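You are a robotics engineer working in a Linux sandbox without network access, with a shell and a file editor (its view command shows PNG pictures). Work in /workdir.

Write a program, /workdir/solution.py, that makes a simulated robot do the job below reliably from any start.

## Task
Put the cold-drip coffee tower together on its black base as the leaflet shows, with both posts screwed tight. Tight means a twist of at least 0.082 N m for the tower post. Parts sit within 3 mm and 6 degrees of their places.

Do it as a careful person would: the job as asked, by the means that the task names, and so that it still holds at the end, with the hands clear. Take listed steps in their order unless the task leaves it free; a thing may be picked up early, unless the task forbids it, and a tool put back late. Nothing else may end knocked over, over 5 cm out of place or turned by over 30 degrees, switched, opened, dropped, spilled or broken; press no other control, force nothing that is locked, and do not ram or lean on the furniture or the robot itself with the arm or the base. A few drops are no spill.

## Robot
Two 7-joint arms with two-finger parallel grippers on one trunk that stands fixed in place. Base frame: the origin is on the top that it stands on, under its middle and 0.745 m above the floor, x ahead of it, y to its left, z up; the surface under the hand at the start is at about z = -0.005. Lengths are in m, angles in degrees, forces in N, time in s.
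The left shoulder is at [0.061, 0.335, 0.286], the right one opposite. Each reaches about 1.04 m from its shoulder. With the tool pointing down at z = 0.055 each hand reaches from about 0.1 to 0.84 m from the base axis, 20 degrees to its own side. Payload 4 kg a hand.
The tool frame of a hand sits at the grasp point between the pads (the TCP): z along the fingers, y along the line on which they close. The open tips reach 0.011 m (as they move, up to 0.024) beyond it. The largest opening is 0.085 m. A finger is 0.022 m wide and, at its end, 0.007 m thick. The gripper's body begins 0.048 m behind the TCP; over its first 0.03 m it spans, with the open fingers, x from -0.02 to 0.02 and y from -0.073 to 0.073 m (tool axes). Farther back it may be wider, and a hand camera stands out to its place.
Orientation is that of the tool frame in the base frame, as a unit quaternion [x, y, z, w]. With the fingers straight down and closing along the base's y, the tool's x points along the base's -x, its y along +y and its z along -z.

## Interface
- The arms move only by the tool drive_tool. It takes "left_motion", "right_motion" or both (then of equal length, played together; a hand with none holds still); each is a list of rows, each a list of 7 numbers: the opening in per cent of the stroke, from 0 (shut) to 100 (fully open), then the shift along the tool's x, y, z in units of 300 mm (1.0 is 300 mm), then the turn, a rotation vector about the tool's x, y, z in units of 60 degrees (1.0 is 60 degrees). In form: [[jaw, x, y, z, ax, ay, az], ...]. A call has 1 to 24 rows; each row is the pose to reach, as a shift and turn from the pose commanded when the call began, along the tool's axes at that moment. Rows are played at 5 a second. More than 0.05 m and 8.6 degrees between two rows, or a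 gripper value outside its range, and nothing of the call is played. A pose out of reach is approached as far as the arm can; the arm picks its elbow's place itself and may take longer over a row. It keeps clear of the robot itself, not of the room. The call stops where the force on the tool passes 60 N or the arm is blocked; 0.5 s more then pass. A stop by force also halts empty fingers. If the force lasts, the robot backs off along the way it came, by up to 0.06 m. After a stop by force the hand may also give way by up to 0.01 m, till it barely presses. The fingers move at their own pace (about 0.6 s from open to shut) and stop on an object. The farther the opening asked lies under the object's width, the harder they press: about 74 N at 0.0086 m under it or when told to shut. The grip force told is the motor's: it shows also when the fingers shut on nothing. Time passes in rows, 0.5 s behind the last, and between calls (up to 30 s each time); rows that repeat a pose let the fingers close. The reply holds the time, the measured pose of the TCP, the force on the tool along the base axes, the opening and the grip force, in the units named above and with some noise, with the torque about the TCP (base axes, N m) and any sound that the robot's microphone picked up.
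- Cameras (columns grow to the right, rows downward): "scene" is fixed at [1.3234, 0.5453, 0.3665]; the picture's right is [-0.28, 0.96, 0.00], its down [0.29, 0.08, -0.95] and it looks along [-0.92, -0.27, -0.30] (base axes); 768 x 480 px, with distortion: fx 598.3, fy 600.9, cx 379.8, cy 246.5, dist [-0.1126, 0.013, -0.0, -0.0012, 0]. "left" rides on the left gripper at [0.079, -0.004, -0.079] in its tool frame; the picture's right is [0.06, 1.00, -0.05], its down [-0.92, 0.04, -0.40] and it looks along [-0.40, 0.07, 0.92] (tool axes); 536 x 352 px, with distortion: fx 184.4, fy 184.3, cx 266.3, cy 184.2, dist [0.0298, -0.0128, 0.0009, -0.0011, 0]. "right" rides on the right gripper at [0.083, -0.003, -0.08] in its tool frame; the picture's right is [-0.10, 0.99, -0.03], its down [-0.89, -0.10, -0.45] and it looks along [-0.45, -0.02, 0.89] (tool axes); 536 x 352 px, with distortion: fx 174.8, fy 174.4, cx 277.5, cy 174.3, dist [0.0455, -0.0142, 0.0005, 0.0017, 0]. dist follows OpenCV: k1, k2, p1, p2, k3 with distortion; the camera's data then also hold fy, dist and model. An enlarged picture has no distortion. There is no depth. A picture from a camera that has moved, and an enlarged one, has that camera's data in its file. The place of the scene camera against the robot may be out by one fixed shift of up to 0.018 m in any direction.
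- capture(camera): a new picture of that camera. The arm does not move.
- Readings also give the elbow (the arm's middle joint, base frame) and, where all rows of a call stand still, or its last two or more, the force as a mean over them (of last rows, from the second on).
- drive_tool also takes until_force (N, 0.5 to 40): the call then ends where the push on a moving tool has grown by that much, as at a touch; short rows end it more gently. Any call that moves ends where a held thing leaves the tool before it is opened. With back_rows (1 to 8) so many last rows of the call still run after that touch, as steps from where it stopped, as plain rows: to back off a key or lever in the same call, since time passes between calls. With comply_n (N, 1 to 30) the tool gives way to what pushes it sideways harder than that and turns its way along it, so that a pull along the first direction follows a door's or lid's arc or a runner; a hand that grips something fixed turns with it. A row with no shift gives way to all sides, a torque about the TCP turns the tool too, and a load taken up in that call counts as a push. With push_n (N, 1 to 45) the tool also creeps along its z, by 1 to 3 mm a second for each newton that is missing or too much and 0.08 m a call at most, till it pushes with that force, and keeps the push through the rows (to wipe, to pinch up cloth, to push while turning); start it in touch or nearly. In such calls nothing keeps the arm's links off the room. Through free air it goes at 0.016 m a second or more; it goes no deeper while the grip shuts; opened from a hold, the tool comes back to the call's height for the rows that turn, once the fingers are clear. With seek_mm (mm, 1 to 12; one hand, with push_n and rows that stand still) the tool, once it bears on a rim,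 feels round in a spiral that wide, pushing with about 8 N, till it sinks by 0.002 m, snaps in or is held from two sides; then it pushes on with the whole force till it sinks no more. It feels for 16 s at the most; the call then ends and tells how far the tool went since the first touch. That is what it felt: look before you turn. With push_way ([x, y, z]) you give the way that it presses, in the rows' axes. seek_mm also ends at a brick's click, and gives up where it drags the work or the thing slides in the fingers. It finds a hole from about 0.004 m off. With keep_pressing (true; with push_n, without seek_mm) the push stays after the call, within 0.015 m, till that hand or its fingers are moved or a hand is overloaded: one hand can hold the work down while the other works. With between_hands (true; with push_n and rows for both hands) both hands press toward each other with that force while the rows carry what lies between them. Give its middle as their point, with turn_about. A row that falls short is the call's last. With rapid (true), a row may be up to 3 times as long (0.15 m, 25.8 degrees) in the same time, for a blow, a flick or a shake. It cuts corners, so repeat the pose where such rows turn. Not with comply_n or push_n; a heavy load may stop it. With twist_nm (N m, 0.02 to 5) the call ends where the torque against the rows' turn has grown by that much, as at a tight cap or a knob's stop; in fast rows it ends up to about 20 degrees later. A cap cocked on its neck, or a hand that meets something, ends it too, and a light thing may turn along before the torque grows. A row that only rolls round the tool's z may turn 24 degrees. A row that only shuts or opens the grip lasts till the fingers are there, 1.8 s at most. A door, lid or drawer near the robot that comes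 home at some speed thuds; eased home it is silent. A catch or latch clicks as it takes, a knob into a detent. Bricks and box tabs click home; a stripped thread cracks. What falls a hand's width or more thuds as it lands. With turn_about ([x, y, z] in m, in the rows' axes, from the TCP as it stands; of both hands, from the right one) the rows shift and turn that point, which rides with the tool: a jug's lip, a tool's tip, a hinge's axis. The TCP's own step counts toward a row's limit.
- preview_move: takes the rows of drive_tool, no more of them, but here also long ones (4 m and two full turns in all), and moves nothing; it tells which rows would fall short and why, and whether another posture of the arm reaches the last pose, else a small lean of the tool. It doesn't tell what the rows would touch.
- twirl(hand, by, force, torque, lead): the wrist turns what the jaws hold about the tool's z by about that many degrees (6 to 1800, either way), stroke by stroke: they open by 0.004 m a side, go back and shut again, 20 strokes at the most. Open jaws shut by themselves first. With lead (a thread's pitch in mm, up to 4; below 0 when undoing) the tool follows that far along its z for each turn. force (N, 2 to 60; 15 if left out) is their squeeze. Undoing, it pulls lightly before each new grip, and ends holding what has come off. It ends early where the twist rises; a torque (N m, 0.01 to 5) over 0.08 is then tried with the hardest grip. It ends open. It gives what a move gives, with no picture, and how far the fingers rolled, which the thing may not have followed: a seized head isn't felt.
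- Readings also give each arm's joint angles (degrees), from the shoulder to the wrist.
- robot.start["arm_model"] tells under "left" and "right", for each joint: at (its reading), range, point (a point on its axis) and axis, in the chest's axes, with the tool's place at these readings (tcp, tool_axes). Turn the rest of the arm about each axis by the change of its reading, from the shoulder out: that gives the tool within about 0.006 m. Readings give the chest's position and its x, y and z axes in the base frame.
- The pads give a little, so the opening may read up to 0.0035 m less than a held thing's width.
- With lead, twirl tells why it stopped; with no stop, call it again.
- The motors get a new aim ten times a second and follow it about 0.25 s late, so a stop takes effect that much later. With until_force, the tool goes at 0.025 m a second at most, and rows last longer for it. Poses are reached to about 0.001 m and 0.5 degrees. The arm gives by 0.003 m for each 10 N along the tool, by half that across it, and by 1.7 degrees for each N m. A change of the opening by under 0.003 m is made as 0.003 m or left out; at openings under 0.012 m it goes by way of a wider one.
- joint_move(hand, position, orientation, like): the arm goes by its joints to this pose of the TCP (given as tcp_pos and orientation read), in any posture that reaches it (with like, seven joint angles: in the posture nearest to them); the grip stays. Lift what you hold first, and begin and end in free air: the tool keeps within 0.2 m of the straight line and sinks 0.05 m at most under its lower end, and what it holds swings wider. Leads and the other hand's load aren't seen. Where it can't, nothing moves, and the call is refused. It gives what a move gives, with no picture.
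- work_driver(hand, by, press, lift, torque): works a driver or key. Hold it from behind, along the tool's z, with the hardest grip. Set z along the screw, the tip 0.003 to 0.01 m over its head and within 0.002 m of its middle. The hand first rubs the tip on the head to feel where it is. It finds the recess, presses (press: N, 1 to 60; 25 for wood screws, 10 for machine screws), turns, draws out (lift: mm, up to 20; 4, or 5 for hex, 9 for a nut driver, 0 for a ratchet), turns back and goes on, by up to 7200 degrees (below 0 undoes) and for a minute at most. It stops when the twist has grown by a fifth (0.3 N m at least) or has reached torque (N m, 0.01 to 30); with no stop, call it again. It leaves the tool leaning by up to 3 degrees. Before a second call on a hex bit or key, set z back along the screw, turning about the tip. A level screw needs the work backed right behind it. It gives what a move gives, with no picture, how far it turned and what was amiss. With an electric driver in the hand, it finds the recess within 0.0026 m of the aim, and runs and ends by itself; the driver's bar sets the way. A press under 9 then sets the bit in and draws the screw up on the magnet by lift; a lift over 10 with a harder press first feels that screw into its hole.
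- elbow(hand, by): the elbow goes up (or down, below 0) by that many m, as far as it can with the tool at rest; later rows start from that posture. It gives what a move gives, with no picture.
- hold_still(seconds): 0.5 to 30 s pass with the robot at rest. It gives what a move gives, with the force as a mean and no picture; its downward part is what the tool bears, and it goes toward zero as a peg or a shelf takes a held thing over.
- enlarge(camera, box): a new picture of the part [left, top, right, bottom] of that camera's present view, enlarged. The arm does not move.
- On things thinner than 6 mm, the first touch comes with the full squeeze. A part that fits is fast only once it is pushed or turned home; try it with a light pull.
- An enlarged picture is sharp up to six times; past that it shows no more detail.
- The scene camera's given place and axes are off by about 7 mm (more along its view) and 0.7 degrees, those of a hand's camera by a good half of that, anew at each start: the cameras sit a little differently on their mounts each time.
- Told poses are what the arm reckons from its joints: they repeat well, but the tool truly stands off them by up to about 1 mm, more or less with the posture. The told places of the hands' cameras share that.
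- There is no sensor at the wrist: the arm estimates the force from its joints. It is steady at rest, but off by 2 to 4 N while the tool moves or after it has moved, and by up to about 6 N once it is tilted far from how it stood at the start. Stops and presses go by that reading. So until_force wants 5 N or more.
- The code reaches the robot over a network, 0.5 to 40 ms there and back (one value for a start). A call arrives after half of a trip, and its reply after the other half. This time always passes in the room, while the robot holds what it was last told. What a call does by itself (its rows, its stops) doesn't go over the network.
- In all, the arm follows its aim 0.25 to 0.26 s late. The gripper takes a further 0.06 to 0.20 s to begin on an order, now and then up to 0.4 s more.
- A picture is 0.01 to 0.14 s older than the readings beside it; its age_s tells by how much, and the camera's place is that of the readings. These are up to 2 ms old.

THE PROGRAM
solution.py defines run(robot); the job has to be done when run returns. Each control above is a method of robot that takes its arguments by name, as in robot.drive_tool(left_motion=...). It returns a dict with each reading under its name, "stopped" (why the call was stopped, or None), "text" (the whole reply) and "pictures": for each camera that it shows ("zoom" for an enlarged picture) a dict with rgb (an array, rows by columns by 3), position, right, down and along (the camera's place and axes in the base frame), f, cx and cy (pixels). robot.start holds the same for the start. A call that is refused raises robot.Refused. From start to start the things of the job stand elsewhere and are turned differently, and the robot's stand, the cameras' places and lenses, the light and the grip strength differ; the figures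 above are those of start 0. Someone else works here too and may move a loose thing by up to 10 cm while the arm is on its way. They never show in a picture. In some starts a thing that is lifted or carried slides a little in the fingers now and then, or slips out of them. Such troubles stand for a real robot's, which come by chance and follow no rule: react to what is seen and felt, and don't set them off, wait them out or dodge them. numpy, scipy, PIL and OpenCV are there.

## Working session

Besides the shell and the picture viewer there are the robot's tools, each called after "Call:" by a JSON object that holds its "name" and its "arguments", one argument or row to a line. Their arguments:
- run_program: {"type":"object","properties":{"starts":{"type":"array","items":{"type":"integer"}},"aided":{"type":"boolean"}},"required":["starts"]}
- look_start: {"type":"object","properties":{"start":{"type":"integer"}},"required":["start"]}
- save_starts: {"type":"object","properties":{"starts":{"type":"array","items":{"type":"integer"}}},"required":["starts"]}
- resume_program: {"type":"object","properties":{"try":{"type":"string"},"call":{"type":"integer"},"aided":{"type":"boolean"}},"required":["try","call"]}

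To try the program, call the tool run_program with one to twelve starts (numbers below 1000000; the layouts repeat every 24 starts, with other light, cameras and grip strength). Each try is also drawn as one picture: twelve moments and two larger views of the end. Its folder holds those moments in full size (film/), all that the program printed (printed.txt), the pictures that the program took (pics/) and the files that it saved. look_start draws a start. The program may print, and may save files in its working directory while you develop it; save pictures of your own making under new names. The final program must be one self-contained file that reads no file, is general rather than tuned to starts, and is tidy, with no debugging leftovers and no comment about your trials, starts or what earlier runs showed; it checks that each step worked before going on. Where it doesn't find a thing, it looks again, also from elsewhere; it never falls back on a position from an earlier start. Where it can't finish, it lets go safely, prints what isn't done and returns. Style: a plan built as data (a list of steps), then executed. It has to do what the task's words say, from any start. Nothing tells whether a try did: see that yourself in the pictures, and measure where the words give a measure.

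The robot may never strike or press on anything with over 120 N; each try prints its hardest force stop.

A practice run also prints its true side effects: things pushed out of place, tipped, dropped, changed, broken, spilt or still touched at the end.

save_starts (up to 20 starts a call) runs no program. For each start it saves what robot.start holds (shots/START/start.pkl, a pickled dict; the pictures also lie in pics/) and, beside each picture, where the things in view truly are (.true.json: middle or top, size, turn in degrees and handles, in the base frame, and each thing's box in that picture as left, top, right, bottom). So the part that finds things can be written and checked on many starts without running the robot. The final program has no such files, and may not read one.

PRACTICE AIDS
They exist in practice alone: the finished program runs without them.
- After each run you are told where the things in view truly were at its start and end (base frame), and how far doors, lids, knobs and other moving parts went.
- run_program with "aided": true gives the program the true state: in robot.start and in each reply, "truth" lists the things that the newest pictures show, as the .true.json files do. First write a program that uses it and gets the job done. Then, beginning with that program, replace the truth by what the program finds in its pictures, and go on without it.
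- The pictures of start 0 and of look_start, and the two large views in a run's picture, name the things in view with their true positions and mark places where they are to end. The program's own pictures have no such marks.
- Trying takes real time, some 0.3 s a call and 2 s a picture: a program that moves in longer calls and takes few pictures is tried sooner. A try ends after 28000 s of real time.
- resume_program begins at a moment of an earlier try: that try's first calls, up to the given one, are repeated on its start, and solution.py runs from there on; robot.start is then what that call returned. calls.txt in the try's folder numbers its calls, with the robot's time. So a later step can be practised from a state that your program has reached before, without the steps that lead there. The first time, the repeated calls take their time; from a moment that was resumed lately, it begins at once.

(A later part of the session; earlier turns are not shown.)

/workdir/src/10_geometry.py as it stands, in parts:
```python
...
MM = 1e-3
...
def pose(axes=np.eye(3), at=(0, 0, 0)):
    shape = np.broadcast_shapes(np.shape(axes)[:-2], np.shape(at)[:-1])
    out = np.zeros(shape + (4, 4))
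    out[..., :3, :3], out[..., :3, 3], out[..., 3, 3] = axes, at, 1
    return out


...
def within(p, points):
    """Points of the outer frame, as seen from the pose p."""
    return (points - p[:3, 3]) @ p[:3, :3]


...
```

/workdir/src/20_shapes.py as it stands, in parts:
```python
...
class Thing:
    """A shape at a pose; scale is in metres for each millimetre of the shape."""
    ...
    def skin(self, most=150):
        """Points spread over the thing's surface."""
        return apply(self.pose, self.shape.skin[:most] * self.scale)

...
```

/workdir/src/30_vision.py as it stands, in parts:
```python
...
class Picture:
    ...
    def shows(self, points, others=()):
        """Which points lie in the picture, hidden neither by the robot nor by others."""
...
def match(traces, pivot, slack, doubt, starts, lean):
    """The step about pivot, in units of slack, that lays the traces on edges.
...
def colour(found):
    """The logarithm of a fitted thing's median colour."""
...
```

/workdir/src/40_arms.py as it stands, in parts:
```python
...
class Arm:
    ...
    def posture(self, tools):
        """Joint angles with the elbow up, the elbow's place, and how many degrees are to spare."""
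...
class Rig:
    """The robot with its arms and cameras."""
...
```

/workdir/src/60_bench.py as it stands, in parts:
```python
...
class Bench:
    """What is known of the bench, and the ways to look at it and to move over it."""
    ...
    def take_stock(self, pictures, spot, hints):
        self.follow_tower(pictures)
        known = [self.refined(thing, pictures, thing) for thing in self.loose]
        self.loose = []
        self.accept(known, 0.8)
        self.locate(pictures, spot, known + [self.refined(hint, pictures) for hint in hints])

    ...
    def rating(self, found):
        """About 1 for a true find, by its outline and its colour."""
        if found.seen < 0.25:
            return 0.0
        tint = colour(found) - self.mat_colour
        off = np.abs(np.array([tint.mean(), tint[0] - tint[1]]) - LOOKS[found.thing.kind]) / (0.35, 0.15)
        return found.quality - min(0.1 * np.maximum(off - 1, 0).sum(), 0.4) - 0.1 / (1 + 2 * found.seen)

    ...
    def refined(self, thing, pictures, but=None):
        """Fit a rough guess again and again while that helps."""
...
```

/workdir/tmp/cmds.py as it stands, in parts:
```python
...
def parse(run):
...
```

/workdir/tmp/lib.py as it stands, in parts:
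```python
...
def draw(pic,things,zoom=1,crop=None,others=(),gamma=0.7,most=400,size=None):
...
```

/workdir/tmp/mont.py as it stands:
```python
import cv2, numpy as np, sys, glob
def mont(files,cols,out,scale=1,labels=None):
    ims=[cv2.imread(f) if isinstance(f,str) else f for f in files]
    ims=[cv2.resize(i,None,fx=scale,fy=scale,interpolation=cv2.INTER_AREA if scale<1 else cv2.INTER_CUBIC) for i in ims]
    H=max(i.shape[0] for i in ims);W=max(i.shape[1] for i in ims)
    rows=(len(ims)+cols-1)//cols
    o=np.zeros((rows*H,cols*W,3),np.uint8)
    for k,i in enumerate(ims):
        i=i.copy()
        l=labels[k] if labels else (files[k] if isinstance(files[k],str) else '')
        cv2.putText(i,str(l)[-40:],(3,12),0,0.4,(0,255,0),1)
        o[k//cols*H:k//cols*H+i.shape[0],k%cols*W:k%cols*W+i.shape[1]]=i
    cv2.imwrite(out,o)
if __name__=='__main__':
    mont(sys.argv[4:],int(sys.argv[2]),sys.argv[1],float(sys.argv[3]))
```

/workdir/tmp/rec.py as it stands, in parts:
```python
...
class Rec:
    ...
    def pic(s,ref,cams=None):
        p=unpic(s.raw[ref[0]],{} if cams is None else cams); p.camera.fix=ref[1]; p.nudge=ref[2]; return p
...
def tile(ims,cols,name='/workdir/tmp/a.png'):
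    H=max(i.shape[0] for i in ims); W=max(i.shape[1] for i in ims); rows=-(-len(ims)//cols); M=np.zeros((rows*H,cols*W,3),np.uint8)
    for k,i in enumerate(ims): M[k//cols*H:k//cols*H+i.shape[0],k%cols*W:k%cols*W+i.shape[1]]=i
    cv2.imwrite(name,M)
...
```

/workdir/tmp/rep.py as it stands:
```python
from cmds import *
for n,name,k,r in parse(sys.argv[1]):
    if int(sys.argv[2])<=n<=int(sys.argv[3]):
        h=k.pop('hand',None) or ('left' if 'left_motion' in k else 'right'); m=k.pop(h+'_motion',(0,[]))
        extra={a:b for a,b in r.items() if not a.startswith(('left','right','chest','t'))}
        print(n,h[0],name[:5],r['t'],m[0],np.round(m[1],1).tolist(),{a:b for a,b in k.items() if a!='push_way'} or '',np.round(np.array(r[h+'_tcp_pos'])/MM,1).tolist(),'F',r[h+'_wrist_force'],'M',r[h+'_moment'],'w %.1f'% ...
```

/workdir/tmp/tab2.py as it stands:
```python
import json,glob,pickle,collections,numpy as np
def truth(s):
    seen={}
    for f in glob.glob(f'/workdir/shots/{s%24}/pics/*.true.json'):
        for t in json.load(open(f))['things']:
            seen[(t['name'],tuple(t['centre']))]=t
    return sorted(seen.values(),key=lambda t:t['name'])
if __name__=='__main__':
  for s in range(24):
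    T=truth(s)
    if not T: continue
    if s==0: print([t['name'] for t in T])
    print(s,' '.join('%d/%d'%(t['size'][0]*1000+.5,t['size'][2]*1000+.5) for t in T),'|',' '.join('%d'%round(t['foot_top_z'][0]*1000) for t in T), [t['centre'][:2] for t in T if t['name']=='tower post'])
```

Call:
{"name": "run_program", "arguments": {
  "starts": [0,2,3,18,20,1,5,10]
}}

```text
start 0: the program ran to its end; ended at 1708 s after 1243 calls; force stops 0; side effects: none; picture: runs/018_start0/film.png
truly, at the start (base frame, m): cork pad middle [0.649, 0.403, 0.01], turned -132.0 degrees; coffee tamper middle [0.373, 0.414, 0.022], turned -161.0 degrees; small carafe middle [0.378, 0.167, 0.036], turned -121.0 degrees; funnel top middle [0.407, 0.28, 0.013], turned -80.0 degrees; dark tower shelf middle [0.809, 0.248, 0.019], turned -5.0 degrees; pale tower shelf middle [0.785, 0.376, 0.019], turned -157.0 degrees; brewing cup middle [0.184, 0.168, 0.035], turned -118.0 degrees; filter basket middle [0.25, 0.094, 0.028], turned 122.0 degrees; water spreader middle [0.285, 0.225, 0.012], turned -88.0 degrees; post knob middle [0.579, 0.094, 0.016], turned -93.0 degrees; post knob middle [0.486, 0.38, 0.016], turned 176.0 degrees; drip valve middle [0.156, 0.265, 0.027], turned 161.0 degrees; water flask middle [0.217, 0.284, 0.044], turned 120.0 degrees; flask lid middle [0.296, 0.337, 0.018], turned 117.0 degrees; tower post middle [0.741, 0.144, 0.126], turned 135.0 degrees; tower post middle [0.818, 0.174, 0.126], turned 29.0 degrees
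truly, at the end (base frame, m): cork pad middle [0.551, 0.193, 0.029], turned 166.0 degrees; coffee tamper middle [0.491, 0.254, 0.049], turned -145.0 degrees; small carafe middle [0.551, 0.193, 0.068], turned -134.0 degrees; funnel top middle [0.552, 0.193, 0.103], turned -132.0 degrees; dark tower shelf middle [0.551, 0.194, 0.137], turned 2.0 degrees; pale tower shelf middle [0.55, 0.193, 0.247], turned -178.0 degrees; brewing cup middle [0.551, 0.194, 0.157], turned 149.0 degrees; filter basket middle [0.551, 0.194, 0.175], turned 150.0 degrees; water spreader middle [0.551, 0.194, 0.201], turned 164.0 degrees; post knob middle [0.613, 0.195, 0.263], turned -82.0 degrees; post knob middle [0.487, 0.192, 0.263], turned 154.0 degrees; drip valve middle [0.55, 0.192, 0.246], turned 20.0 degrees; water flask middle [0.55, 0.192, 0.294], turned 98.0 degrees; flask lid middle [0.55, 0.192, 0.342], turned -53.0 degrees; tower post middle [0.487, 0.192, 0.145], turned 4.0 degrees; tower post middle [0.613, 0.196, 0.145], turned -114.0 degrees
tighten second post: there is no free way for the arm
put cup: drive_tool was refused: row 1 steps farther than a row can; nothing moved
put valve: drive_tool was refused: row 1 steps farther than a row can; nothing moved
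put valve: drive_tool was refused: row 1 steps farther than a row can; nothing moved
put valve: drive_tool was refused: row 1 steps farther than a row can; nothing moved
put lid: its seat is not to be seen
The tower is built.
calls 1239 sim 1708s real 2333s

start 2: the program ran to its end; ended at 1129 s after 670 calls; force stops 0; side effects: none; picture: runs/018_start2/film.png
truly, at the start (base frame, m): cork pad middle [0.682, -0.006, 0.011], turned -35.0 degrees; coffee tamper middle [0.569, 0.095, 0.036], turned 44.0 degrees; small carafe middle [0.389, 0.314, 0.042], turned 121.0 degrees; funnel top middle [0.379, 0.092, 0.018], turned 169.0 degrees; dark tower shelf middle [0.702, -0.189, 0.024], turned -50.0 degrees; pale tower shelf middle [0.635, -0.262, 0.024], turned 135.0 degrees; brewing cup middle [0.209, 0.237, 0.041], turned -163.0 degrees; filter basket middle [0.51, 0.159, 0.034], turned -108.0 degrees; water spreader middle [0.309, 0.279, 0.017], turned 90.0 degrees; post knob middle [0.503, -0.346, 0.022], turned 26.0 degrees; post knob middle [0.462, -0.267, 0.022], turned -142.0 degrees; drip valve middle [0.194, 0.16, 0.033], turned 109.0 degrees; water flask middle [0.303, 0.026, 0.05], turned 125.0 degrees; flask lid middle [0.474, 0.094, 0.024], turned 173.0 degrees; tower post middle [0.504, -0.262, 0.133], turned -176.0 degrees; tower post middle [0.557, -0.33, 0.133], turned -68.0 degrees
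truly, at the end (base frame, m): cork pad middle [0.43, -0.077, 0.035], turned -164.0 degrees; coffee tamper middle [0.446, 0.008, 0.055], turned 52.0 degrees; small carafe middle [0.431, -0.077, 0.074], turned 130.0 degrees; funnel top middle [0.431, -0.077, 0.109], turned 180.0 degrees; dark tower shelf middle [0.43, -0.076, 0.143], turned -53.0 degrees; pale tower shelf middle [0.431, -0.076, 0.255], turned 127.0 degrees; brewing cup middle [0.43, -0.075, 0.164], turned 106.0 degrees; filter basket middle [0.431, -0.076, 0.182], turned -49.0 degrees; water spreader middle [0.431, -0.076, 0.208], turned 108.0 degrees; post knob middle [0.392, -0.025, 0.272], turned 64.0 degrees; post knob middle [0.469, -0.127, 0.272], turned -122.0 degrees; drip valve middle [0.43, -0.076, 0.254], turned 68.0 degrees; water flask middle [0.43, -0.075, 0.303], turned 69.0 degrees; flask lid middle [0.431, -0.074, 0.351], turned 166.0 degrees; tower post middle [0.392, -0.025, 0.152], turned 91.0 degrees; tower post middle [0.469, -0.127, 0.152], turned -167.0 degrees
The tower is built.
calls 670 sim 1129s real 1772s

start 3: the program ran to its end; ended at 1131 s after 748 calls; force stops 0; side effects: none; picture: runs/018_start3/film.png
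truly, at the start (base frame, m): cork pad middle [0.666, -0.033, 0.014], turned -135.0 degrees; coffee tamper middle [0.358, 0.26, 0.034], turned 47.0 degrees; small carafe middle [0.301, 0.013, 0.04], turned -30.0 degrees; funnel top middle [0.47, 0.091, 0.017], turned -134.0 degrees; dark tower shelf middle [0.729, -0.163, 0.022], turned 134.0 degrees; pale tower shelf middle [0.623, -0.249, 0.022], turned -63.0 degrees; brewing cup middle [0.21, 0.211, 0.039], turned -160.0 degrees; filter basket middle [0.313, 0.103, 0.032], turned -61.0 degrees; water spreader middle [0.308, 0.332, 0.016], turned -8.0 degrees; post knob middle [0.763, -0.128, 0.012], turned -158.0 degrees; post knob middle [0.35, 0.028, 0.02], turned 31.0 degrees; drip valve middle [0.266, 0.279, 0.031], turned 125.0 degrees; water flask middle [0.424, 0.213, 0.048], turned -129.0 degrees; flask lid middle [0.161, 0.067, 0.019], turned -147.0 degrees; tower post middle [0.503, -0.262, 0.129], turned -29.0 degrees; tower post middle [0.556, -0.329, 0.129], turned 60.0 degrees
truly, at the end (base frame, m): cork pad middle [0.43, -0.079, 0.033], turned -153.0 degrees; coffee tamper middle [0.444, 0.004, 0.053], turned 69.0 degrees; small carafe middle [0.43, -0.079, 0.072], turned -67.0 degrees; funnel top middle [0.43, -0.079, 0.106], turned -115.0 degrees; dark tower shelf middle [0.43, -0.079, 0.139], turned 128.0 degrees; pale tower shelf middle [0.431, -0.079, 0.248], turned -52.0 degrees; brewing cup middle [0.43, -0.078, 0.159], turned 110.0 degrees; filter basket middle [0.43, -0.078, 0.177], turned -11.0 degrees; water spreader middle [0.43, -0.078, 0.203], turned -104.0 degrees; post knob middle [0.392, -0.03, 0.265], turned -161.0 degrees; post knob middle [0.469, -0.129, 0.265], turned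 95.0 degrees; drip valve middle [0.431, -0.079, 0.248], turned 93.0 degrees; water flask middle [0.431, -0.079, 0.295], turned -151.0 degrees; flask lid middle [0.43, -0.08, 0.343], turned 75.0 degrees; tower post middle [0.392, -0.03, 0.148], turned 12.0 degrees; tower post middle [0.469, -0.129, 0.148], turned 103.0 degrees
put tamper: it is not where it was
The tower is built.
calls 748 sim 1131s real 1850s

start 18: the program ran to its end; ended at 1053 s after 638 calls; force stops 0; side effects: none; picture: runs/018_start18/film.png
truly, at the start (base frame, m): cork pad middle [0.576, 0.019, 0.007], turned 39.0 degrees; coffee tamper middle [0.352, -0.088, 0.026], turned -68.0 degrees; small carafe middle [0.156, 0.181, 0.032], turned -85.0 degrees; funnel top middle [0.465, 0.151, 0.01], turned 141.0 degrees; dark tower shelf middle [0.677, -0.167, 0.015], turned 130.0 degrees; pale tower shelf middle [0.768, -0.094, 0.015], turned -27.0 degrees; brewing cup middle [0.314, 0.149, 0.031], turned -3.0 degrees; filter basket middle [0.384, 0.211, 0.025], turned 43.0 degrees; water spreader middle [0.247, 0.321, 0.006], turned -64.0 degrees; post knob middle [0.513, 0.182, 0.005], turned 173.0 degrees; post knob middle [0.589, -0.252, 0.013], turned 121.0 degrees; drip valve middle [0.263, 0.179, 0.027], turned -109.0 degrees; water flask middle [0.237, 0.121, 0.04], turned -162.0 degrees; flask lid middle [0.368, 0.074, 0.015], turned -1.0 degrees; tower post middle [0.575, -0.219, 0.119], turned -65.0 degrees; tower post middle [0.64, -0.27, 0.119], turned 33.0 degrees
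truly, at the end (base frame, m): cork pad middle [0.465, -0.063, 0.025], turned 31.0 degrees; coffee tamper middle [0.459, 0.019, 0.045], turned -9.0 degrees; small carafe middle [0.464, -0.063, 0.063], turned -152.0 degrees; funnel top middle [0.464, -0.063, 0.097], turned 151.0 degrees; dark tower shelf middle [0.465, -0.063, 0.129], turned 142.0 degrees; pale tower shelf middle [0.465, -0.063, 0.236], turned -38.0 degrees; brewing cup middle [0.465, -0.063, 0.149], turned -13.0 degrees; filter basket middle [0.465, -0.063, 0.166], turned -36.0 degrees; water spreader middle [0.465, -0.062, 0.191], turned 139.0 degrees; post knob middle [0.513, -0.101, 0.252], turned 155.0 degrees; post knob middle [0.417, -0.025, 0.252], turned -134.0 degrees; drip valve middle [0.465, -0.063, 0.235], turned -139.0 degrees; water flask middle [0.465, -0.063, 0.282], turned 166.0 degrees; flask lid middle [0.465, -0.063, 0.328], turned -29.0 degrees; tower post middle [0.417, -0.025, 0.138], turned 180.0 degrees; tower post middle [0.513, -0.101, 0.138], turned -92.0 degrees
The tower is built.
calls 638 sim 1053s real 1666s

start 20: the program ran to its end; ended at 1470 s after 1035 calls; force stops 0; side effects: none; picture: runs/018_start20/film.png
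truly, at the start (base frame, m): cork pad middle [0.261, 0.302, 0.006], turned -130.0 degrees; coffee tamper middle [0.345, 0.122, 0.027], turned 83.0 degrees; small carafe middle [0.32, 0.229, 0.033], turned 144.0 degrees; funnel top middle [0.592, 0.092, 0.006], turned -152.0 degrees; dark tower shelf middle [0.707, -0.158, 0.015], turned 121.0 degrees; pale tower shelf middle [0.663, -0.247, 0.015], turned 118.0 degrees; brewing cup middle [0.21, 0.043, 0.032], turned 87.0 degrees; filter basket middle [0.404, 0.379, 0.015], turned 140.0 degrees; water spreader middle [0.639, 0.016, 0.008], turned 36.0 degrees; post knob middle [0.629, -0.077, 0.013], turned 147.0 degrees; post knob middle [0.453, -0.203, 0.013], turned -101.0 degrees; drip valve middle [0.184, 0.19, 0.024], turned 56.0 degrees; water flask middle [0.455, 0.167, 0.041], turned 35.0 degrees; flask lid middle [0.155, 0.106, 0.015], turned 40.0 degrees; tower post middle [0.491, -0.277, 0.125], turned -34.0 degrees; tower post middle [0.571, -0.332, 0.125], turned -85.0 degrees
truly, at the end (base frame, m): cork pad middle [0.432, -0.081, 0.026], turned 145.0 degrees; coffee tamper middle [0.444, 0.005, 0.047], turned 102.0 degrees; small carafe middle [0.432, -0.082, 0.066], turned 86.0 degrees; funnel top middle [0.432, -0.082, 0.101], turned 20.0 degrees; dark tower shelf middle [0.432, -0.081, 0.136], turned 130.0 degrees; pale tower shelf middle [0.432, -0.081, 0.249], turned 130.0 degrees; brewing cup middle [0.433, -0.081, 0.157], turned 6.0 degrees; filter basket middle [0.434, -0.081, 0.175], turned 64.0 degrees; water spreader middle [0.434, -0.082, 0.202], turned -14.0 degrees; post knob middle [0.39, -0.031, 0.266], turned 161.0 degrees; post knob middle [0.474, -0.131, 0.266], turned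 -23.0 degrees; drip valve middle [0.433, -0.082, 0.248], turned 6.0 degrees; water flask middle [0.433, -0.082, 0.298], turned 15.0 degrees; flask lid middle [0.433, -0.082, 0.347], turned -7.0 degrees; tower post middle [0.391, -0.031, 0.145], turned 45.0 degrees; tower post middle [0.474, -0.131, 0.145], turned -4.0 degrees
put tamper: it is not where it was
put funnel: it has slipped out of the fingers
put basket: its seat is not to be seen
The tower is built.
calls 1035 sim 1470s real 2244s

start 1: the program ran to its end; ended at 1548 s after 1193 calls; force stops 0; side effects: none; picture: runs/018_start1/film.png
truly, at the start (base frame, m): cork pad middle [0.517, 0.16, 0.013], turned -115.0 degrees; coffee tamper middle [0.549, -0.066, 0.034], turned -152.0 degrees; small carafe middle [0.311, 0.258, 0.04], turned -165.0 degrees; funnel top middle [0.299, 0.366, 0.016], turned 155.0 degrees; dark tower shelf middle [0.629, -0.159, 0.022], turned 133.0 degrees; pale tower shelf middle [0.709, -0.086, 0.022], turned 115.0 degrees; brewing cup middle [0.339, 0.137, 0.039], turned -136.0 degrees; filter basket middle [0.191, 0.334, 0.032], turned -19.0 degrees; water spreader middle [0.374, 0.29, 0.015], turned 66.0 degrees; post knob middle [0.541, -0.152, 0.019], turned -74.0 degrees; post knob middle [0.592, 0.036, 0.019], turned -101.0 degrees; drip valve middle [0.147, 0.202, 0.031], turned -17.0 degrees; water flask middle [0.108, 0.098, 0.048], turned -123.0 degrees; flask lid middle [0.251, 0.177, 0.021], turned 126.0 degrees; tower post middle [0.499, -0.21, 0.134], turned 108.0 degrees; tower post middle [0.564, -0.273, 0.134], turned 121.0 degrees
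truly, at the end (base frame, m): cork pad middle [0.401, -0.027, 0.033], turned -147.0 degrees; coffee tamper middle [0.403, 0.061, 0.054], turned -93.0 degrees; small carafe middle [0.401, -0.028, 0.073], turned 116.0 degrees; funnel top middle [0.402, -0.028, 0.109], turned -52.0 degrees; dark tower shelf middle [0.401, -0.028, 0.145], turned 136.0 degrees; pale tower shelf middle [0.401, -0.028, 0.26], turned 136.0 degrees; brewing cup middle [0.402, -0.028, 0.166], turned 175.0 degrees; filter basket middle [0.402, -0.028, 0.185], turned -68.0 degrees; water spreader middle [0.402, -0.028, 0.212], turned -19.0 degrees; post knob middle [0.353, 0.018, 0.277], turned -45.0 degrees; post knob middle [0.448, -0.074, 0.277], turned -115.0 degrees; drip valve middle [0.401, -0.028, 0.259], turned -31.0 degrees; water flask middle [0.078, 0.059, 0.025], turned -54.0 degrees; flask lid middle [0.252, 0.175, 0.021], turned 126.0 degrees; tower post middle [0.353, 0.018, 0.154], turned -159.0 degrees; tower post middle [0.448, -0.074, 0.154], turned -140.0 degrees
put carafe: it is not where it was
put flask: it has slipped out of the fingers
put flask: there is no way to take it
put flask: it is not to be seen
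put flask: it is not to be seen
put flask: there is no way to take it
put flask: there is no way to take it
put flask: there is no way to take it
Stopped, as 7 attempts have failed. Not done: put flask, put lid
calls 1193 sim 1548s real 2312s

start 5: the program ran to its end; ended at 1098 s after 651 calls; force stops 0; side effects: none; picture: runs/018_start5/film.png
truly, at the start (base frame, m): cork pad middle [0.671, -0.019, 0.007], turned 110.0 degrees; coffee tamper middle [0.531, -0.01, 0.031], turned 4.0 degrees; small carafe middle [0.169, 0.143, 0.037], turned 150.0 degrees; funnel top middle [0.524, 0.111, 0.013], turned 120.0 degrees; dark tower shelf middle [0.734, -0.182, 0.019], turned -38.0 degrees; pale tower shelf middle [0.653, -0.266, 0.019], turned 143.0 degrees; brewing cup middle [0.274, 0.138, 0.036], turned 41.0 degrees; filter basket middle [0.303, 0.064, 0.029], turned -164.0 degrees; water spreader middle [0.295, 0.282, 0.012], turned 108.0 degrees; post knob middle [0.463, -0.301, 0.017], turned 118.0 degrees; post knob middle [0.317, -0.1, 0.017], turned 82.0 degrees; drip valve middle [0.382, 0.243, 0.028], turned -101.0 degrees; water flask middle [0.427, 0.155, 0.045], turned 134.0 degrees; flask lid middle [0.402, 0.073, 0.019], turned -6.0 degrees; tower post middle [0.502, -0.28, 0.128], turned -35.0 degrees; tower post middle [0.53, -0.334, 0.128], turned 154.0 degrees
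truly, at the end (base frame, m): cork pad middle [0.427, -0.093, 0.03], turned 128.0 degrees; coffee tamper middle [0.439, -0.008, 0.05], turned 24.0 degrees; small carafe middle [0.427, -0.093, 0.07], turned 80.0 degrees; funnel top middle [0.427, -0.093, 0.105], turned 111.0 degrees; dark tower shelf middle [0.427, -0.093, 0.139], turned 129.0 degrees; pale tower shelf middle [0.427, -0.093, 0.251], turned 128.0 degrees; brewing cup middle [0.426, -0.094, 0.16], turned -39.0 degrees; filter basket middle [0.425, -0.094, 0.178], turned 115.0 degrees; water spreader middle [0.425, -0.094, 0.205], turned -4.0 degrees; post knob middle [0.387, -0.043, 0.268], turned 126.0 degrees; post knob middle [0.466, -0.144, 0.268], turned -48.0 degrees; drip valve middle [0.427, -0.094, 0.25], turned -150.0 degrees; water flask middle [0.427, -0.094, 0.3], turned 114.0 degrees; flask lid middle [0.427, -0.094, 0.348], turned -27.0 degrees; tower post middle [0.467, -0.144, 0.148], turned -84.0 degrees; tower post middle [0.386, -0.043, 0.148], turned 147.0 degrees
The tower is built.
calls 651 sim 1098s real 1814s

start 10: the program ran to its end; ended at 1074 s after 673 calls; force stops 0; side effects: none; picture: runs/018_start10/film.png
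truly, at the start (base frame, m): cork pad middle [0.652, 0.109, 0.002], turned -37.0 degrees; coffee tamper middle [0.535, -0.095, 0.025], turned 20.0 degrees; small carafe middle [0.157, 0.163, 0.031], turned -128.0 degrees; funnel top middle [0.38, 0.131, 0.008], turned -126.0 degrees; dark tower shelf middle [0.746, -0.056, 0.014], turned -21.0 degrees; pale tower shelf middle [0.669, -0.106, 0.014], turned -32.0 degrees; brewing cup middle [0.237, 0.433, 0.021], turned -58.0 degrees; filter basket middle [0.25, 0.028, 0.023], turned 115.0 degrees; water spreader middle [0.348, 0.277, 0.007], turned 146.0 degrees; post knob middle [0.431, 0.219, 0.011], turned -13.0 degrees; post knob middle [0.618, -0.168, 0.011], turned 139.0 degrees; drip valve middle [0.19, 0.282, 0.022], turned 116.0 degrees; water flask middle [0.335, 0.384, 0.03], turned -135.0 degrees; flask lid middle [0.513, 0.164, 0.013], turned -6.0 degrees; tower post middle [0.545, -0.17, 0.119], turned -69.0 degrees; tower post middle [0.609, -0.225, 0.119], turned -156.0 degrees
truly, at the end (base frame, m): cork pad middle [0.44, -0.007, 0.024], turned -180.0 degrees; coffee tamper middle [0.437, 0.076, 0.044], turned 7.0 degrees; small carafe middle [0.44, -0.006, 0.062], turned 177.0 degrees; funnel top middle [0.44, -0.006, 0.096], turned 157.0 degrees; dark tower shelf middle [0.44, -0.007, 0.129], turned -41.0 degrees; pale tower shelf middle [0.44, -0.006, 0.237], turned -41.0 degrees; brewing cup middle [0.439, -0.007, 0.149], turned -17.0 degrees; filter basket middle [0.44, -0.006, 0.167], turned 44.0 degrees; water spreader middle [0.44, -0.006, 0.192], turned 56.0 degrees; post knob middle [0.392, 0.034, 0.254], turned -25.0 degrees; post knob middle [0.486, -0.047, 0.254], turned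 120.0 degrees; drip valve middle [0.439, -0.005, 0.236], turned 124.0 degrees; water flask middle [0.439, -0.005, 0.284], turned -168.0 degrees; flask lid middle [0.44, -0.005, 0.33], turned -14.0 degrees; tower post middle [0.393, 0.034, 0.138], turned -48.0 degrees; tower post middle [0.487, -0.047, 0.138], turned -146.0 degrees
The tower is built.
calls 673 sim 1074s real 1736s
```

View /workdir/runs/018_start2/film.png

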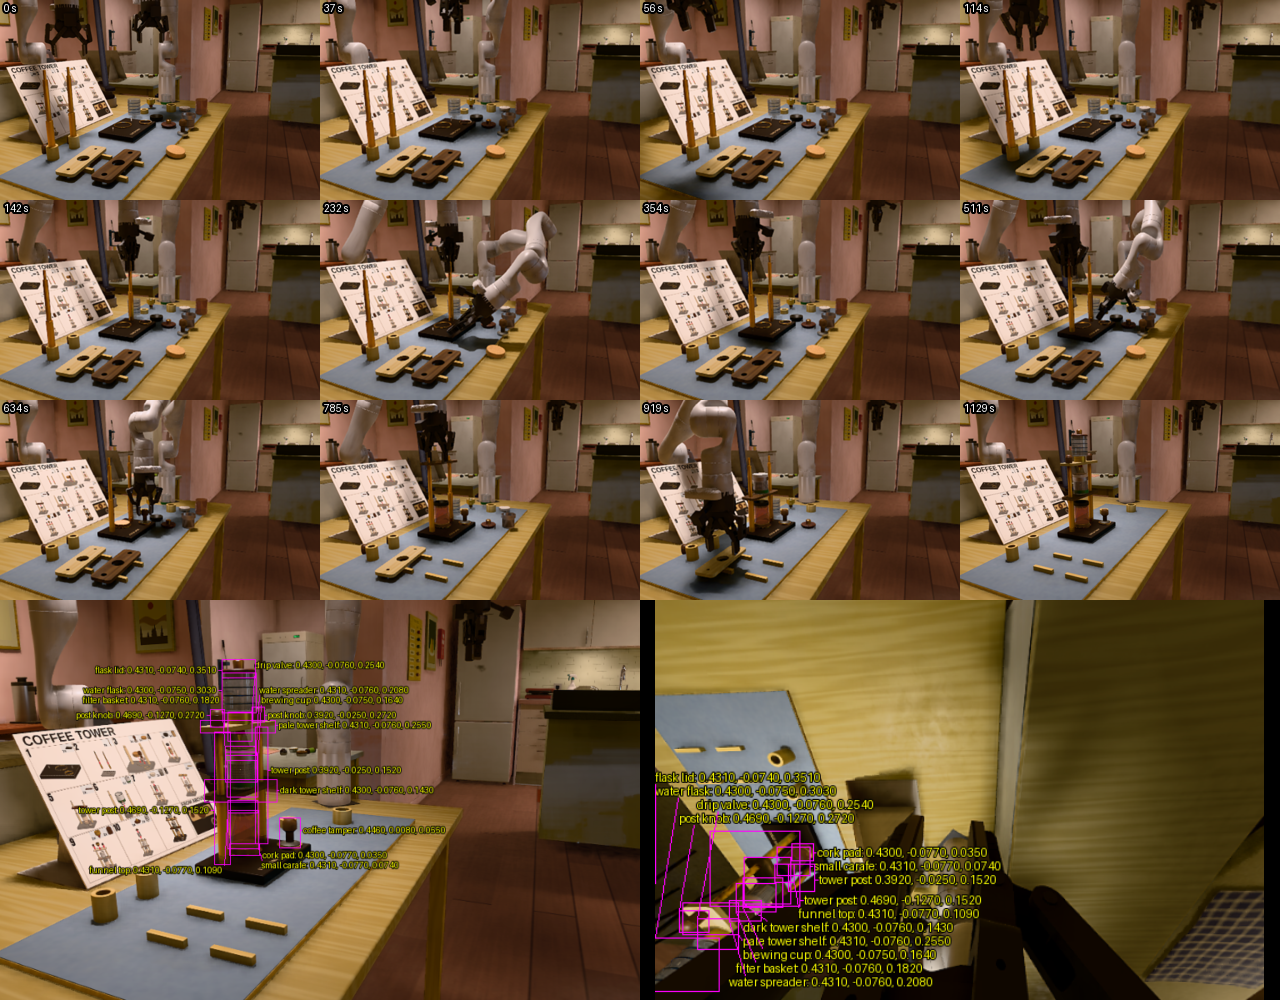

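```bash
cd /workdir && cp -r src tmp/src_018 && cat > tmp/stats.py <<'E'
import sys,glob,re,collections,numpy as np
S=collections.defaultdict(lambda:collections.defaultdict(list))
for pat in sys.argv[1:]:
  for d in sorted(glob.glob(f'/workdir/runs/{pat}*/log.txt')):
    step=None; tw=[]
    for l in open(d):
        m=re.match(r'\[(\d+) \S+ \S+\] (.*)',l)
        if not m: continue
        t=m[2]; n=[float(x) for x in re.findall(r'-?\d+\.?\d*',t)]; w=t.split()
        k=re.match(r'(\w[a-z ]*?) (left|right)',t)
        if k: step=k[1].replace('first ','').replace('second ',''); S[step]['n'].append(1)
        elif w[0]=='twirl': tw.append('%d%s'%(n[0],'' if w[2]=='None' else '*'))
        elif step is None: continue
        elif w[0]=='sight': S[step]['sight'].append(n[0])
        elif w[0]=='anchor': S[step]['a_s' if w[1]=='scene' else 'a_h'].append(n[0])
        elif w[0]=='held': S[step]['held'].append(max(n[:2]))
        elif w[0]=='sits': S[step]['sits'].append(max(n[:2])); S[step]['off'].append(np.hypot(n[3],n[4])); S[step]['dz'].append(n[5])
        elif w[0]=='tower': S[step]['tower'].append(n[0])
        elif w[0]=='grip': S[step]['grip'].append(n[0]-n[1])
        elif w[0]=='lower': S[step]['catch'].append(n[3]-n[0]>4.3)
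    print(d.split('/')[3],'twirls',*tw)
for s,D in S.items():
    print('%-10s n%d catch%d'%(s,len(D['n']),sum(D['catch'])),*['%s %.2f/%.2f'%(k,min(D[k]),np.median(D[k])) for k in('sight','a_h','a_s','held','sits','tower') if D[k]],*['%s %.1f..%.1f'%(k,min(D[k]),max(D[k])) for k in('off','dz','grip') if D[k]])
E
python tmp/stats.py 018; grep -ho "heard[^|]*" runs/018*/replies.txt | sort | uniq -c
```

```text
018_start0 twirls 900 310* 2* 900 303* 2* 2*
018_start1 twirls 900 480* 2* 900 480* 2*
018_start10 twirls 900 532* 2* 900 522* 2*
018_start18 twirls 900 326* 2* 900 326* 2*
018_start2 twirls 900 661* 2* 900 661* 2*
018_start20 twirls 900 750 95* 2* 900 760 95* 2*
018_start3 twirls 900 506* 1* 900 539* 2*
018_start5 twirls 900 583* 2* 890 603* 2*
post       n16 catch5 sight 0.71/0.82 a_h 0.66/0.78 a_s 0.65/0.75 held 0.67/0.76 sits 0.71/0.74 tower 0.65/0.69 off 0.1..0.3 dz -1.2..0.1 grip 0.1..0.5
tighten    n17 catch0 sight 0.68/0.76 a_h 0.66/0.70 a_s 0.66/0.73 sits 0.65/0.70 tower 0.63/0.67 off 0.0..0.3 dz -0.0..0.5
cork pad   n8 catch0 sight 0.65/0.71 a_h 0.66/0.70 a_s 0.59/0.62 held 0.64/0.70 sits 0.67/0.72 tower 0.60/0.66 off 0.0..0.9 dz 0.1..0.4 grip -0.7..0.3
tamper     n10 catch0 sight 0.12/0.66 a_h 0.53/0.63 a_s 0.57/0.65 held 0.64/0.69 sits 0.62/0.69 tower 0.59/0.66 off 0.1..0.7 dz -0.1..0.2 grip -0.4..0.4
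carafe     n9 catch0 sight 0.21/0.66 a_h 0.52/0.58 a_s 0.55/0.60 held 0.56/0.63 sits 0.56/0.60 tower 0.60/0.67 off 0.0..0.9 dz -0.0..0.3 grip -1.5..0.1
funnel     n9 catch0 sight 0.51/0.63 a_h 0.52/0.61 a_s 0.46/0.57 held 0.57/0.67 sits 0.59/0.65 tower 0.60/0.65 off 0.2..1.4 dz -1.4..0.5 grip -1.6..0.2
dark shelf n8 catch1 sight 0.72/0.77 a_h 0.51/0.73 a_s 0.68/0.74 held 0.72/0.80 sits 0.70/0.77 tower 0.57/0.61 off 0.2..0.8 dz -1.8..0.6 grip -0.4..0.0
cup        n9 catch1 sight 0.53/0.60 a_h 0.54/0.64 a_s 0.64/0.70 held 0.52/0.58 sits 0.55/0.56 tower 0.59/0.64 off 0.2..1.5 dz -0.3..-0.1 grip -0.5..1.3
basket     n9 catch0 sight 0.70/0.74 a_h 0.10/0.54 a_s 0.51/0.55 held 0.67/0.75 sits 0.62/0.66 tower 0.60/0.64 off 0.2..1.8 dz -0.7..-0.6 grip -1.8..-0.0
spreader   n8 catch0 sight 0.77/0.81 a_h 0.70/0.74 a_s 0.38/0.53 held 0.61/0.76 sits 0.67/0.72 tower 0.61/0.63 off 0.1..1.4 dz -0.8..0.1 grip -0.4..0.3
pale shelf n8 catch0 sight 0.84/0.85 a_h 0.57/0.68 a_s 0.69/0.74 held 0.67/0.77 sits 0.76/0.80 tower 0.48/0.58 off 0.2..0.6 dz -0.0..0.2 grip -0.4..0.0
valve      n11 catch0 sight 0.63/0.71 a_h 0.63/0.81 a_s 0.71/0.84 held 0.56/0.66 sits 0.60/0.63 tower 0.61/0.64 off 0.3..1.3 dz -0.9..-0.4 grip -0.3..0.4
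knob       n16 catch0 sight 0.46/0.59 a_h 0.61/0.80 a_s 0.76/0.82 held 0.52/0.58 sits 0.54/0.59 tower 0.51/0.61 off 0.1..0.9 dz -0.1..0.2 grip -0.5..0.3
flask      n8 catch0 sight 0.56/0.69 a_h 0.40/0.47 a_s 0.56/0.61 held 0.58/0.68 sits 0.58/0.67 tower 0.56/0.64 off 0.4..1.6 dz -0.4..0.0 grip -1.4..0.4
lid        n8 catch1 sight 0.59/0.66 a_h 0.00/0.66 a_s 0.57/0.67 held 0.60/0.65 sits 0.62/0.63 tower 0.60/0.63 off 0.6..1.9 dz -0.1..0.1 grip -0.3..0.3
```

```bash
cd /workdir && grep -n -A200 "] flask" runs/018_start1/log.txt | grep -v "found lid" | cut -c1-140 | head -40; cd tmp; n=$(grep "TROUBLE flask it has" ../runs/018_start1/log.txt | grep -o '^\[[0-9]*' | tr -d '['); L=120 python rep.py 018_start1 $((n-3)) $n | cut -c1-270; grep -B12 -A18 "TROUBLE funnel" ../runs/018_start20/log.txt | grep -E "funnel|grip|held|gap" | cut -c1-140;  n=$(grep "TROUBLE funnel it has" ../runs/018_start20/log.txt | grep -o '^\[[0-9]*' | tr -d '['); L=120 python rep.py 018_start20 $((n-3)) $n | cut -c1-270
```

```text
309:[684 1064s 1724r] flask right 0 -0.00 0.59
310-[687 1070s 1728r]   sight 0.71 1.00 1.28 [ 0.9 -0.3  0.3]
311-[690 1073s 1730r]   sight 0.70 1.00 1.26 [-0.4  0.2 -0.2]
312-[691 1074s 1731r]    settled 0 [-0.38 -0.22 -0.07  0.09  0.15  0.03]
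313-[692 1075s 1734r]   grip 54.70 56.04
314-[693 1076s 1736r] TROUBLE flask it has slipped out of the fingers
315-[773 1144s 1798r]   tower 0.57 5.11 [ 0.45 -0.01  0.    0.   -0.    0.04]
317-[773 1144s 1822r] found flask 0.83 [78. 59. 25.] 89.93
318-[773 1144s 1822r] TROUBLE flask there is no way to take it
319-[855 1226s 1888r]   tower 0.59 4.75 [-0.08 -0.05  0.   -0.   -0.    0.04]
321-[855 1226s 1939r] TROUBLE flask it is not to be seen
322-[940 1315s 2012r]   tower 0.56 5.20 [-0.19 -0.08  0.   -0.   -0.    0.09]
324-[940 1315s 2062r] TROUBLE flask it is not to be seen
325-[1026 1403s 2138r]   tower 0.58 4.65 [-0.03  0.13  0.   -0.    0.   -0.14]
327-[1026 1403s 2162r] found flask 0.87 [78. 59. 25.] 89.88
328-[1026 1403s 2163r] TROUBLE flask there is no way to take it
329-[1107 1488s 2231r]   tower 0.57 5.04 [ 0.01  0.05 -0.    0.   -0.    0.07]
330-[1107 1488s 2231r] found flask 0.87 [78. 59. 24.] 90.06
332-[1107 1488s 2232r] TROUBLE flask there is no way to take it
333-[1193 1548s 2284r]   tower 0.60 5.01 [ 0.   -0.12  0.    0.    0.   -0.02]
335-[1193 1548s 2311r] found flask 0.76 [78. 59. 24.] 90.09
336-[1193 1548s 2312r] TROUBLE flask there is no way to take it
691 r drive 1073.6 1 [69.0, -0.2, -0.5, 0.1, -0.1, 0.1, 0.2] {'until_force': 9} [109.4, 96.5, 87.6] F [1.5, -1.1, -2.2] M [0.08, 0.07, 0.02] w 69.1 0.1 
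692 r drive 1074.7 1 [49.0, -0.0, 0.0, -0.0, -0.0, 0.0, 0.0]  [109.3, 96.5, 87.6] F [1.4, -1.0, -1.7] M [0.05, 0.04, 0.03] w 54.7 20.0 
693 r drive 1076.0 6 [49.0, 0.1, 0.1, -55.0, -0.0, -0.1, 0.0]  [108.5, 96.4, 132.1] F [1.6, -0.1, -0.6] M [0.12, 0.17, 0.06] w 49.6 0.1 {'stopped in row 5 (right hand)': 'the held thing left the tool; the commanded pose is now the measured one'}
[435 816s 1522r]   held 0.60 0.60 1.39 [ 0.11 -0.05  0.07  0.05  0.06  0.  ]
[444 823s 1535r] funnel left 0 -0.00 3.05
[457 845s 1550r]   grip 53.20 54.85
[459 848s 1554r] TROUBLE funnel it has slipped out of the fingers
[555 912s 1625r] found funnel 0.90 [592.  99.   4.] 14.86
[555 912s 1625r] funnel left 0 -0.00 2.91
[564 931s 1638r]   grip 54.00 54.85
456 l drive 843.7 3 [67.8, -0.0, -0.3, 0.1, 0.0, -0.1, -0.0]  [598.2, 94.2, 26.0] F [-1.3, 1.2, -0.3] M [-0.41, -0.47, 0.31] w 68.5 0.1 
457 l drive 844.8 1 [47.8, -0.0, -0.0, 0.0, 0.0, -0.0, 0.0]  [598.3, 94.1, 25.9] F [-0.8, 1.1, -0.2] M [-0.33, -0.35, 0.33] w 53.2 32.8 
458 l drive 846.5 6 [47.8, -16.0, -0.9, -52.8, 0.0, -0.0, 0.0]  [598.3, 94.2, 80.7] F [-0.6, 1.2, -1.8] M [-0.18, -0.22, 0.14] w 53.2 32.9 
459 l drive 847.8 12 [47.8, -136.0, 16.6, -112.1, 5.5, 5.3, 61.7]  [599.1, 93.8, 171.7] F [-2.6, -0.4, -1.1] M [-0.25, -0.49, 0.19] w 48.0 0.0 {'stopped in row 4 (left hand)': 'the held thing left the tool; the commanded pose is now the measured one'}
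```

```bash
cd /workdir && python - <<'E'
import glob,re
for d in sorted(glob.glob('runs/018*/log.txt')):
    step=''
    for l in open(d):
        k=re.match(r'\[.*?\] (\w[a-z ]*?) (left|right)',l)
        if k: step=l.strip()
        if '  held' in l:
            n=[float(x) for x in re.findall(r'-?\d+\.?\d*',l.split('held')[1])]
            if n[1]>n[0]+0.04 or max(map(abs,n[3:]))>2: print(d[5:16],step,'|',l.strip())
E
ls runs/018_start1/film
```

```text
018_start1/ [160 328s 710r] second post right 0 -0.00 0.26 | [175 345s 728r]   held 0.64 0.80 0.87 [ 2.18 -0.17 19.36  0.05  0.79 -0.  ]
018_start10 [222 522s 1066r] cork pad left 0 -0.00 5.35 | [247 562s 1105r]   held 0.51 0.70 1.63 [-0.13 -0.13  3.48 -0.03 -0.73  0.  ]
018_start2/ [202 536s 1088r] cork pad left 53 8.00 6.11 | [229 585s 1129r]   held 0.68 0.68 1.47 [-0.21 -0.02  0.69  0.03  2.13  0.05]
018_start20 [584 955s 1681r] dark shelf right 7 -27.59 4.88 | [602 993s 1711r]   held 0.43 0.76 1.68 [-0.17 -0.32  2.78 -0.    4.02  0.11]
018_start3/ [140 306s 701r] second post right 0 -0.00 0.24 | [154 323s 720r]   held 0.62 0.76 0.88 [ 0.22 -0.31 18.73  0.13  0.22 -0.  ]
00_0s.png
01_34s.png
02_71s.png
03_125s.png
04_158s.png
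05_302s.png
06_499s.png
07_621s.png
08_780s.png
09_964s.png
10_1345s.png
11_1548s.png
```

```bash
cd /workdir/tmp && rm -f a.png; cat > stock.py <<'E'
from rec import *
import lib
class RR:
    class Refused(Exception): pass
    def __init__(s,st): s.start=st
def put(a,T): a.tool=a.aim=T; a.elbow=a.posture(T)[1]
def load(R,d):
    B=Bench(Rig(RR(R.start))); B.fixed=[Thing(*t) for t in d['fixed']]; B.loose=[Thing(*t) for t in d['loose']]; B.built={k:Thing(*t) for k,t in d['built'].items()}
    B.base=B.fixed[0]; vars(B).update(d['more'])
    for k,c in B.rig.cameras.items(): c.fix=d['fix'][k]
    for a in B.rig.arms.values(): put(a,a.home)
    return B
def restock(run,k):
    R=Rec(run); d=R.stocks[k]; B=load(R,d); cams={}; P=[R.pic(r,cams) for r in d['pics']]
    B.take_stock(P,d['spot'],[Thing(*h) for h in d['hints']]); return B,P
E
python - <<'E'
from stock import *
B,P=restock('018_start1',0); fl=[t for t in B.loose if t.kind=='flask'][0]; print(fl.pose)
big=Thing('base',pose(at=fl.middle),MM*1.1)
ims=[draw(p,[fl],crop=big,size=380) for p in P if p.shows(fl.skin()).mean()>0.1]
R=Rec('018_start1')
for k in (1,2):
    P=[R.pic(r) for r in R.stocks[k]['pics']]; print(['%.2f'%p.shows(fl.skin()).mean() for p in P]); f=B.refined(fl,P,fl); print(f.score,f.seen,B.rating(f),colour(f)-B.mat_colour)
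    ims+=[draw(p,[f.thing],crop=big,size=380) for p in P if p.shows(fl.skin()).mean()>0.1]
print(within(B.base.pose,fl.middle)/MM)
tile(ims[:12],4)
E
python - <<'E'
from cmds import *
for run in ('018_start1','018_start2','018_start20'):
    out=[]; prev=0
    for n,name,k,r in parse(run):
        f=max(r['left_grasp_force'],r['right_grasp_force']); h='left' if r['left_grasp_force']>r['right_grasp_force'] else 'right'
        if f>5 and prev<5: out.append('%.0f:%.0f'%(r[h+'_grip_width']/MM,f))
        prev=f
    print(run,*out)
E
```

```text
  tower 0.69 6.77 [ 0.05  0.07  0.   -0.    0.   -0.03]
found pale shelf 1.12 [711. -88.  22.] 0.29
found spreader 1.08 [375. 289.  14.] 0.14
found dark shelf 1.08 [ 630. -160.   22.] 0.04
found flask 1.05 [108.  96.  48.] 0.11
found knob 1.00 [593.  34.  20.] 2.43
found knob 0.97 [ 543. -154.   19.] 2.66
found cup 0.92 [340. 135.  39.] 0.40
found lid 0.87 [252. 176.  21.] 0.34
found valve 0.87 [148. 201.  30.] 0.54
found funnel 0.83 [300. 364.  16.] 0.19
found basket 0.83 [192. 333.  32.] 0.25
found carafe 1.03 [253. 289.  40.] 0.30
[[ 0.68  0.73 -0.    0.11]
 [-0.73  0.68 -0.    0.1 ]
 [ 0.    0.    1.    0.01]
 [ 0.    0.    0.    1.  ]]
['1.00', '1.00', '0.63', '0.00', '1.00', '0.00', '0.00', '1.00', '1.00']
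0.18497372164224812 5.553705318221447 0.3084416189366079 [ 0.41  0.2  -0.13]
['1.00', '0.79', '0.55', '0.24', '1.00', '0.00', '0.00', '1.00', '1.00']
0.16765765190952692 5.314243310068736 0.22888678425925005 [0.53 0.32 0.13]
[-296.59 -139.17   22.32]
018_start1 14:25 0:26 53:21 56:24 56:23 54:28 56:21 54:21 56:21 42:27 22:28 22:27 55:20
018_start2 13:52 0:48 56:39 27:39 52:39 54:38 54:39 54:58 54:39 52:38 54:38 41:51 21:39 21:39 55:51 19:39
018_start20 13:45 0:54 27:40 52:30 53:33 54:35 55:40 53:39 53:27 55:40 53:37 55:37 41:45 21:38 21:40 54:32 19:38
```

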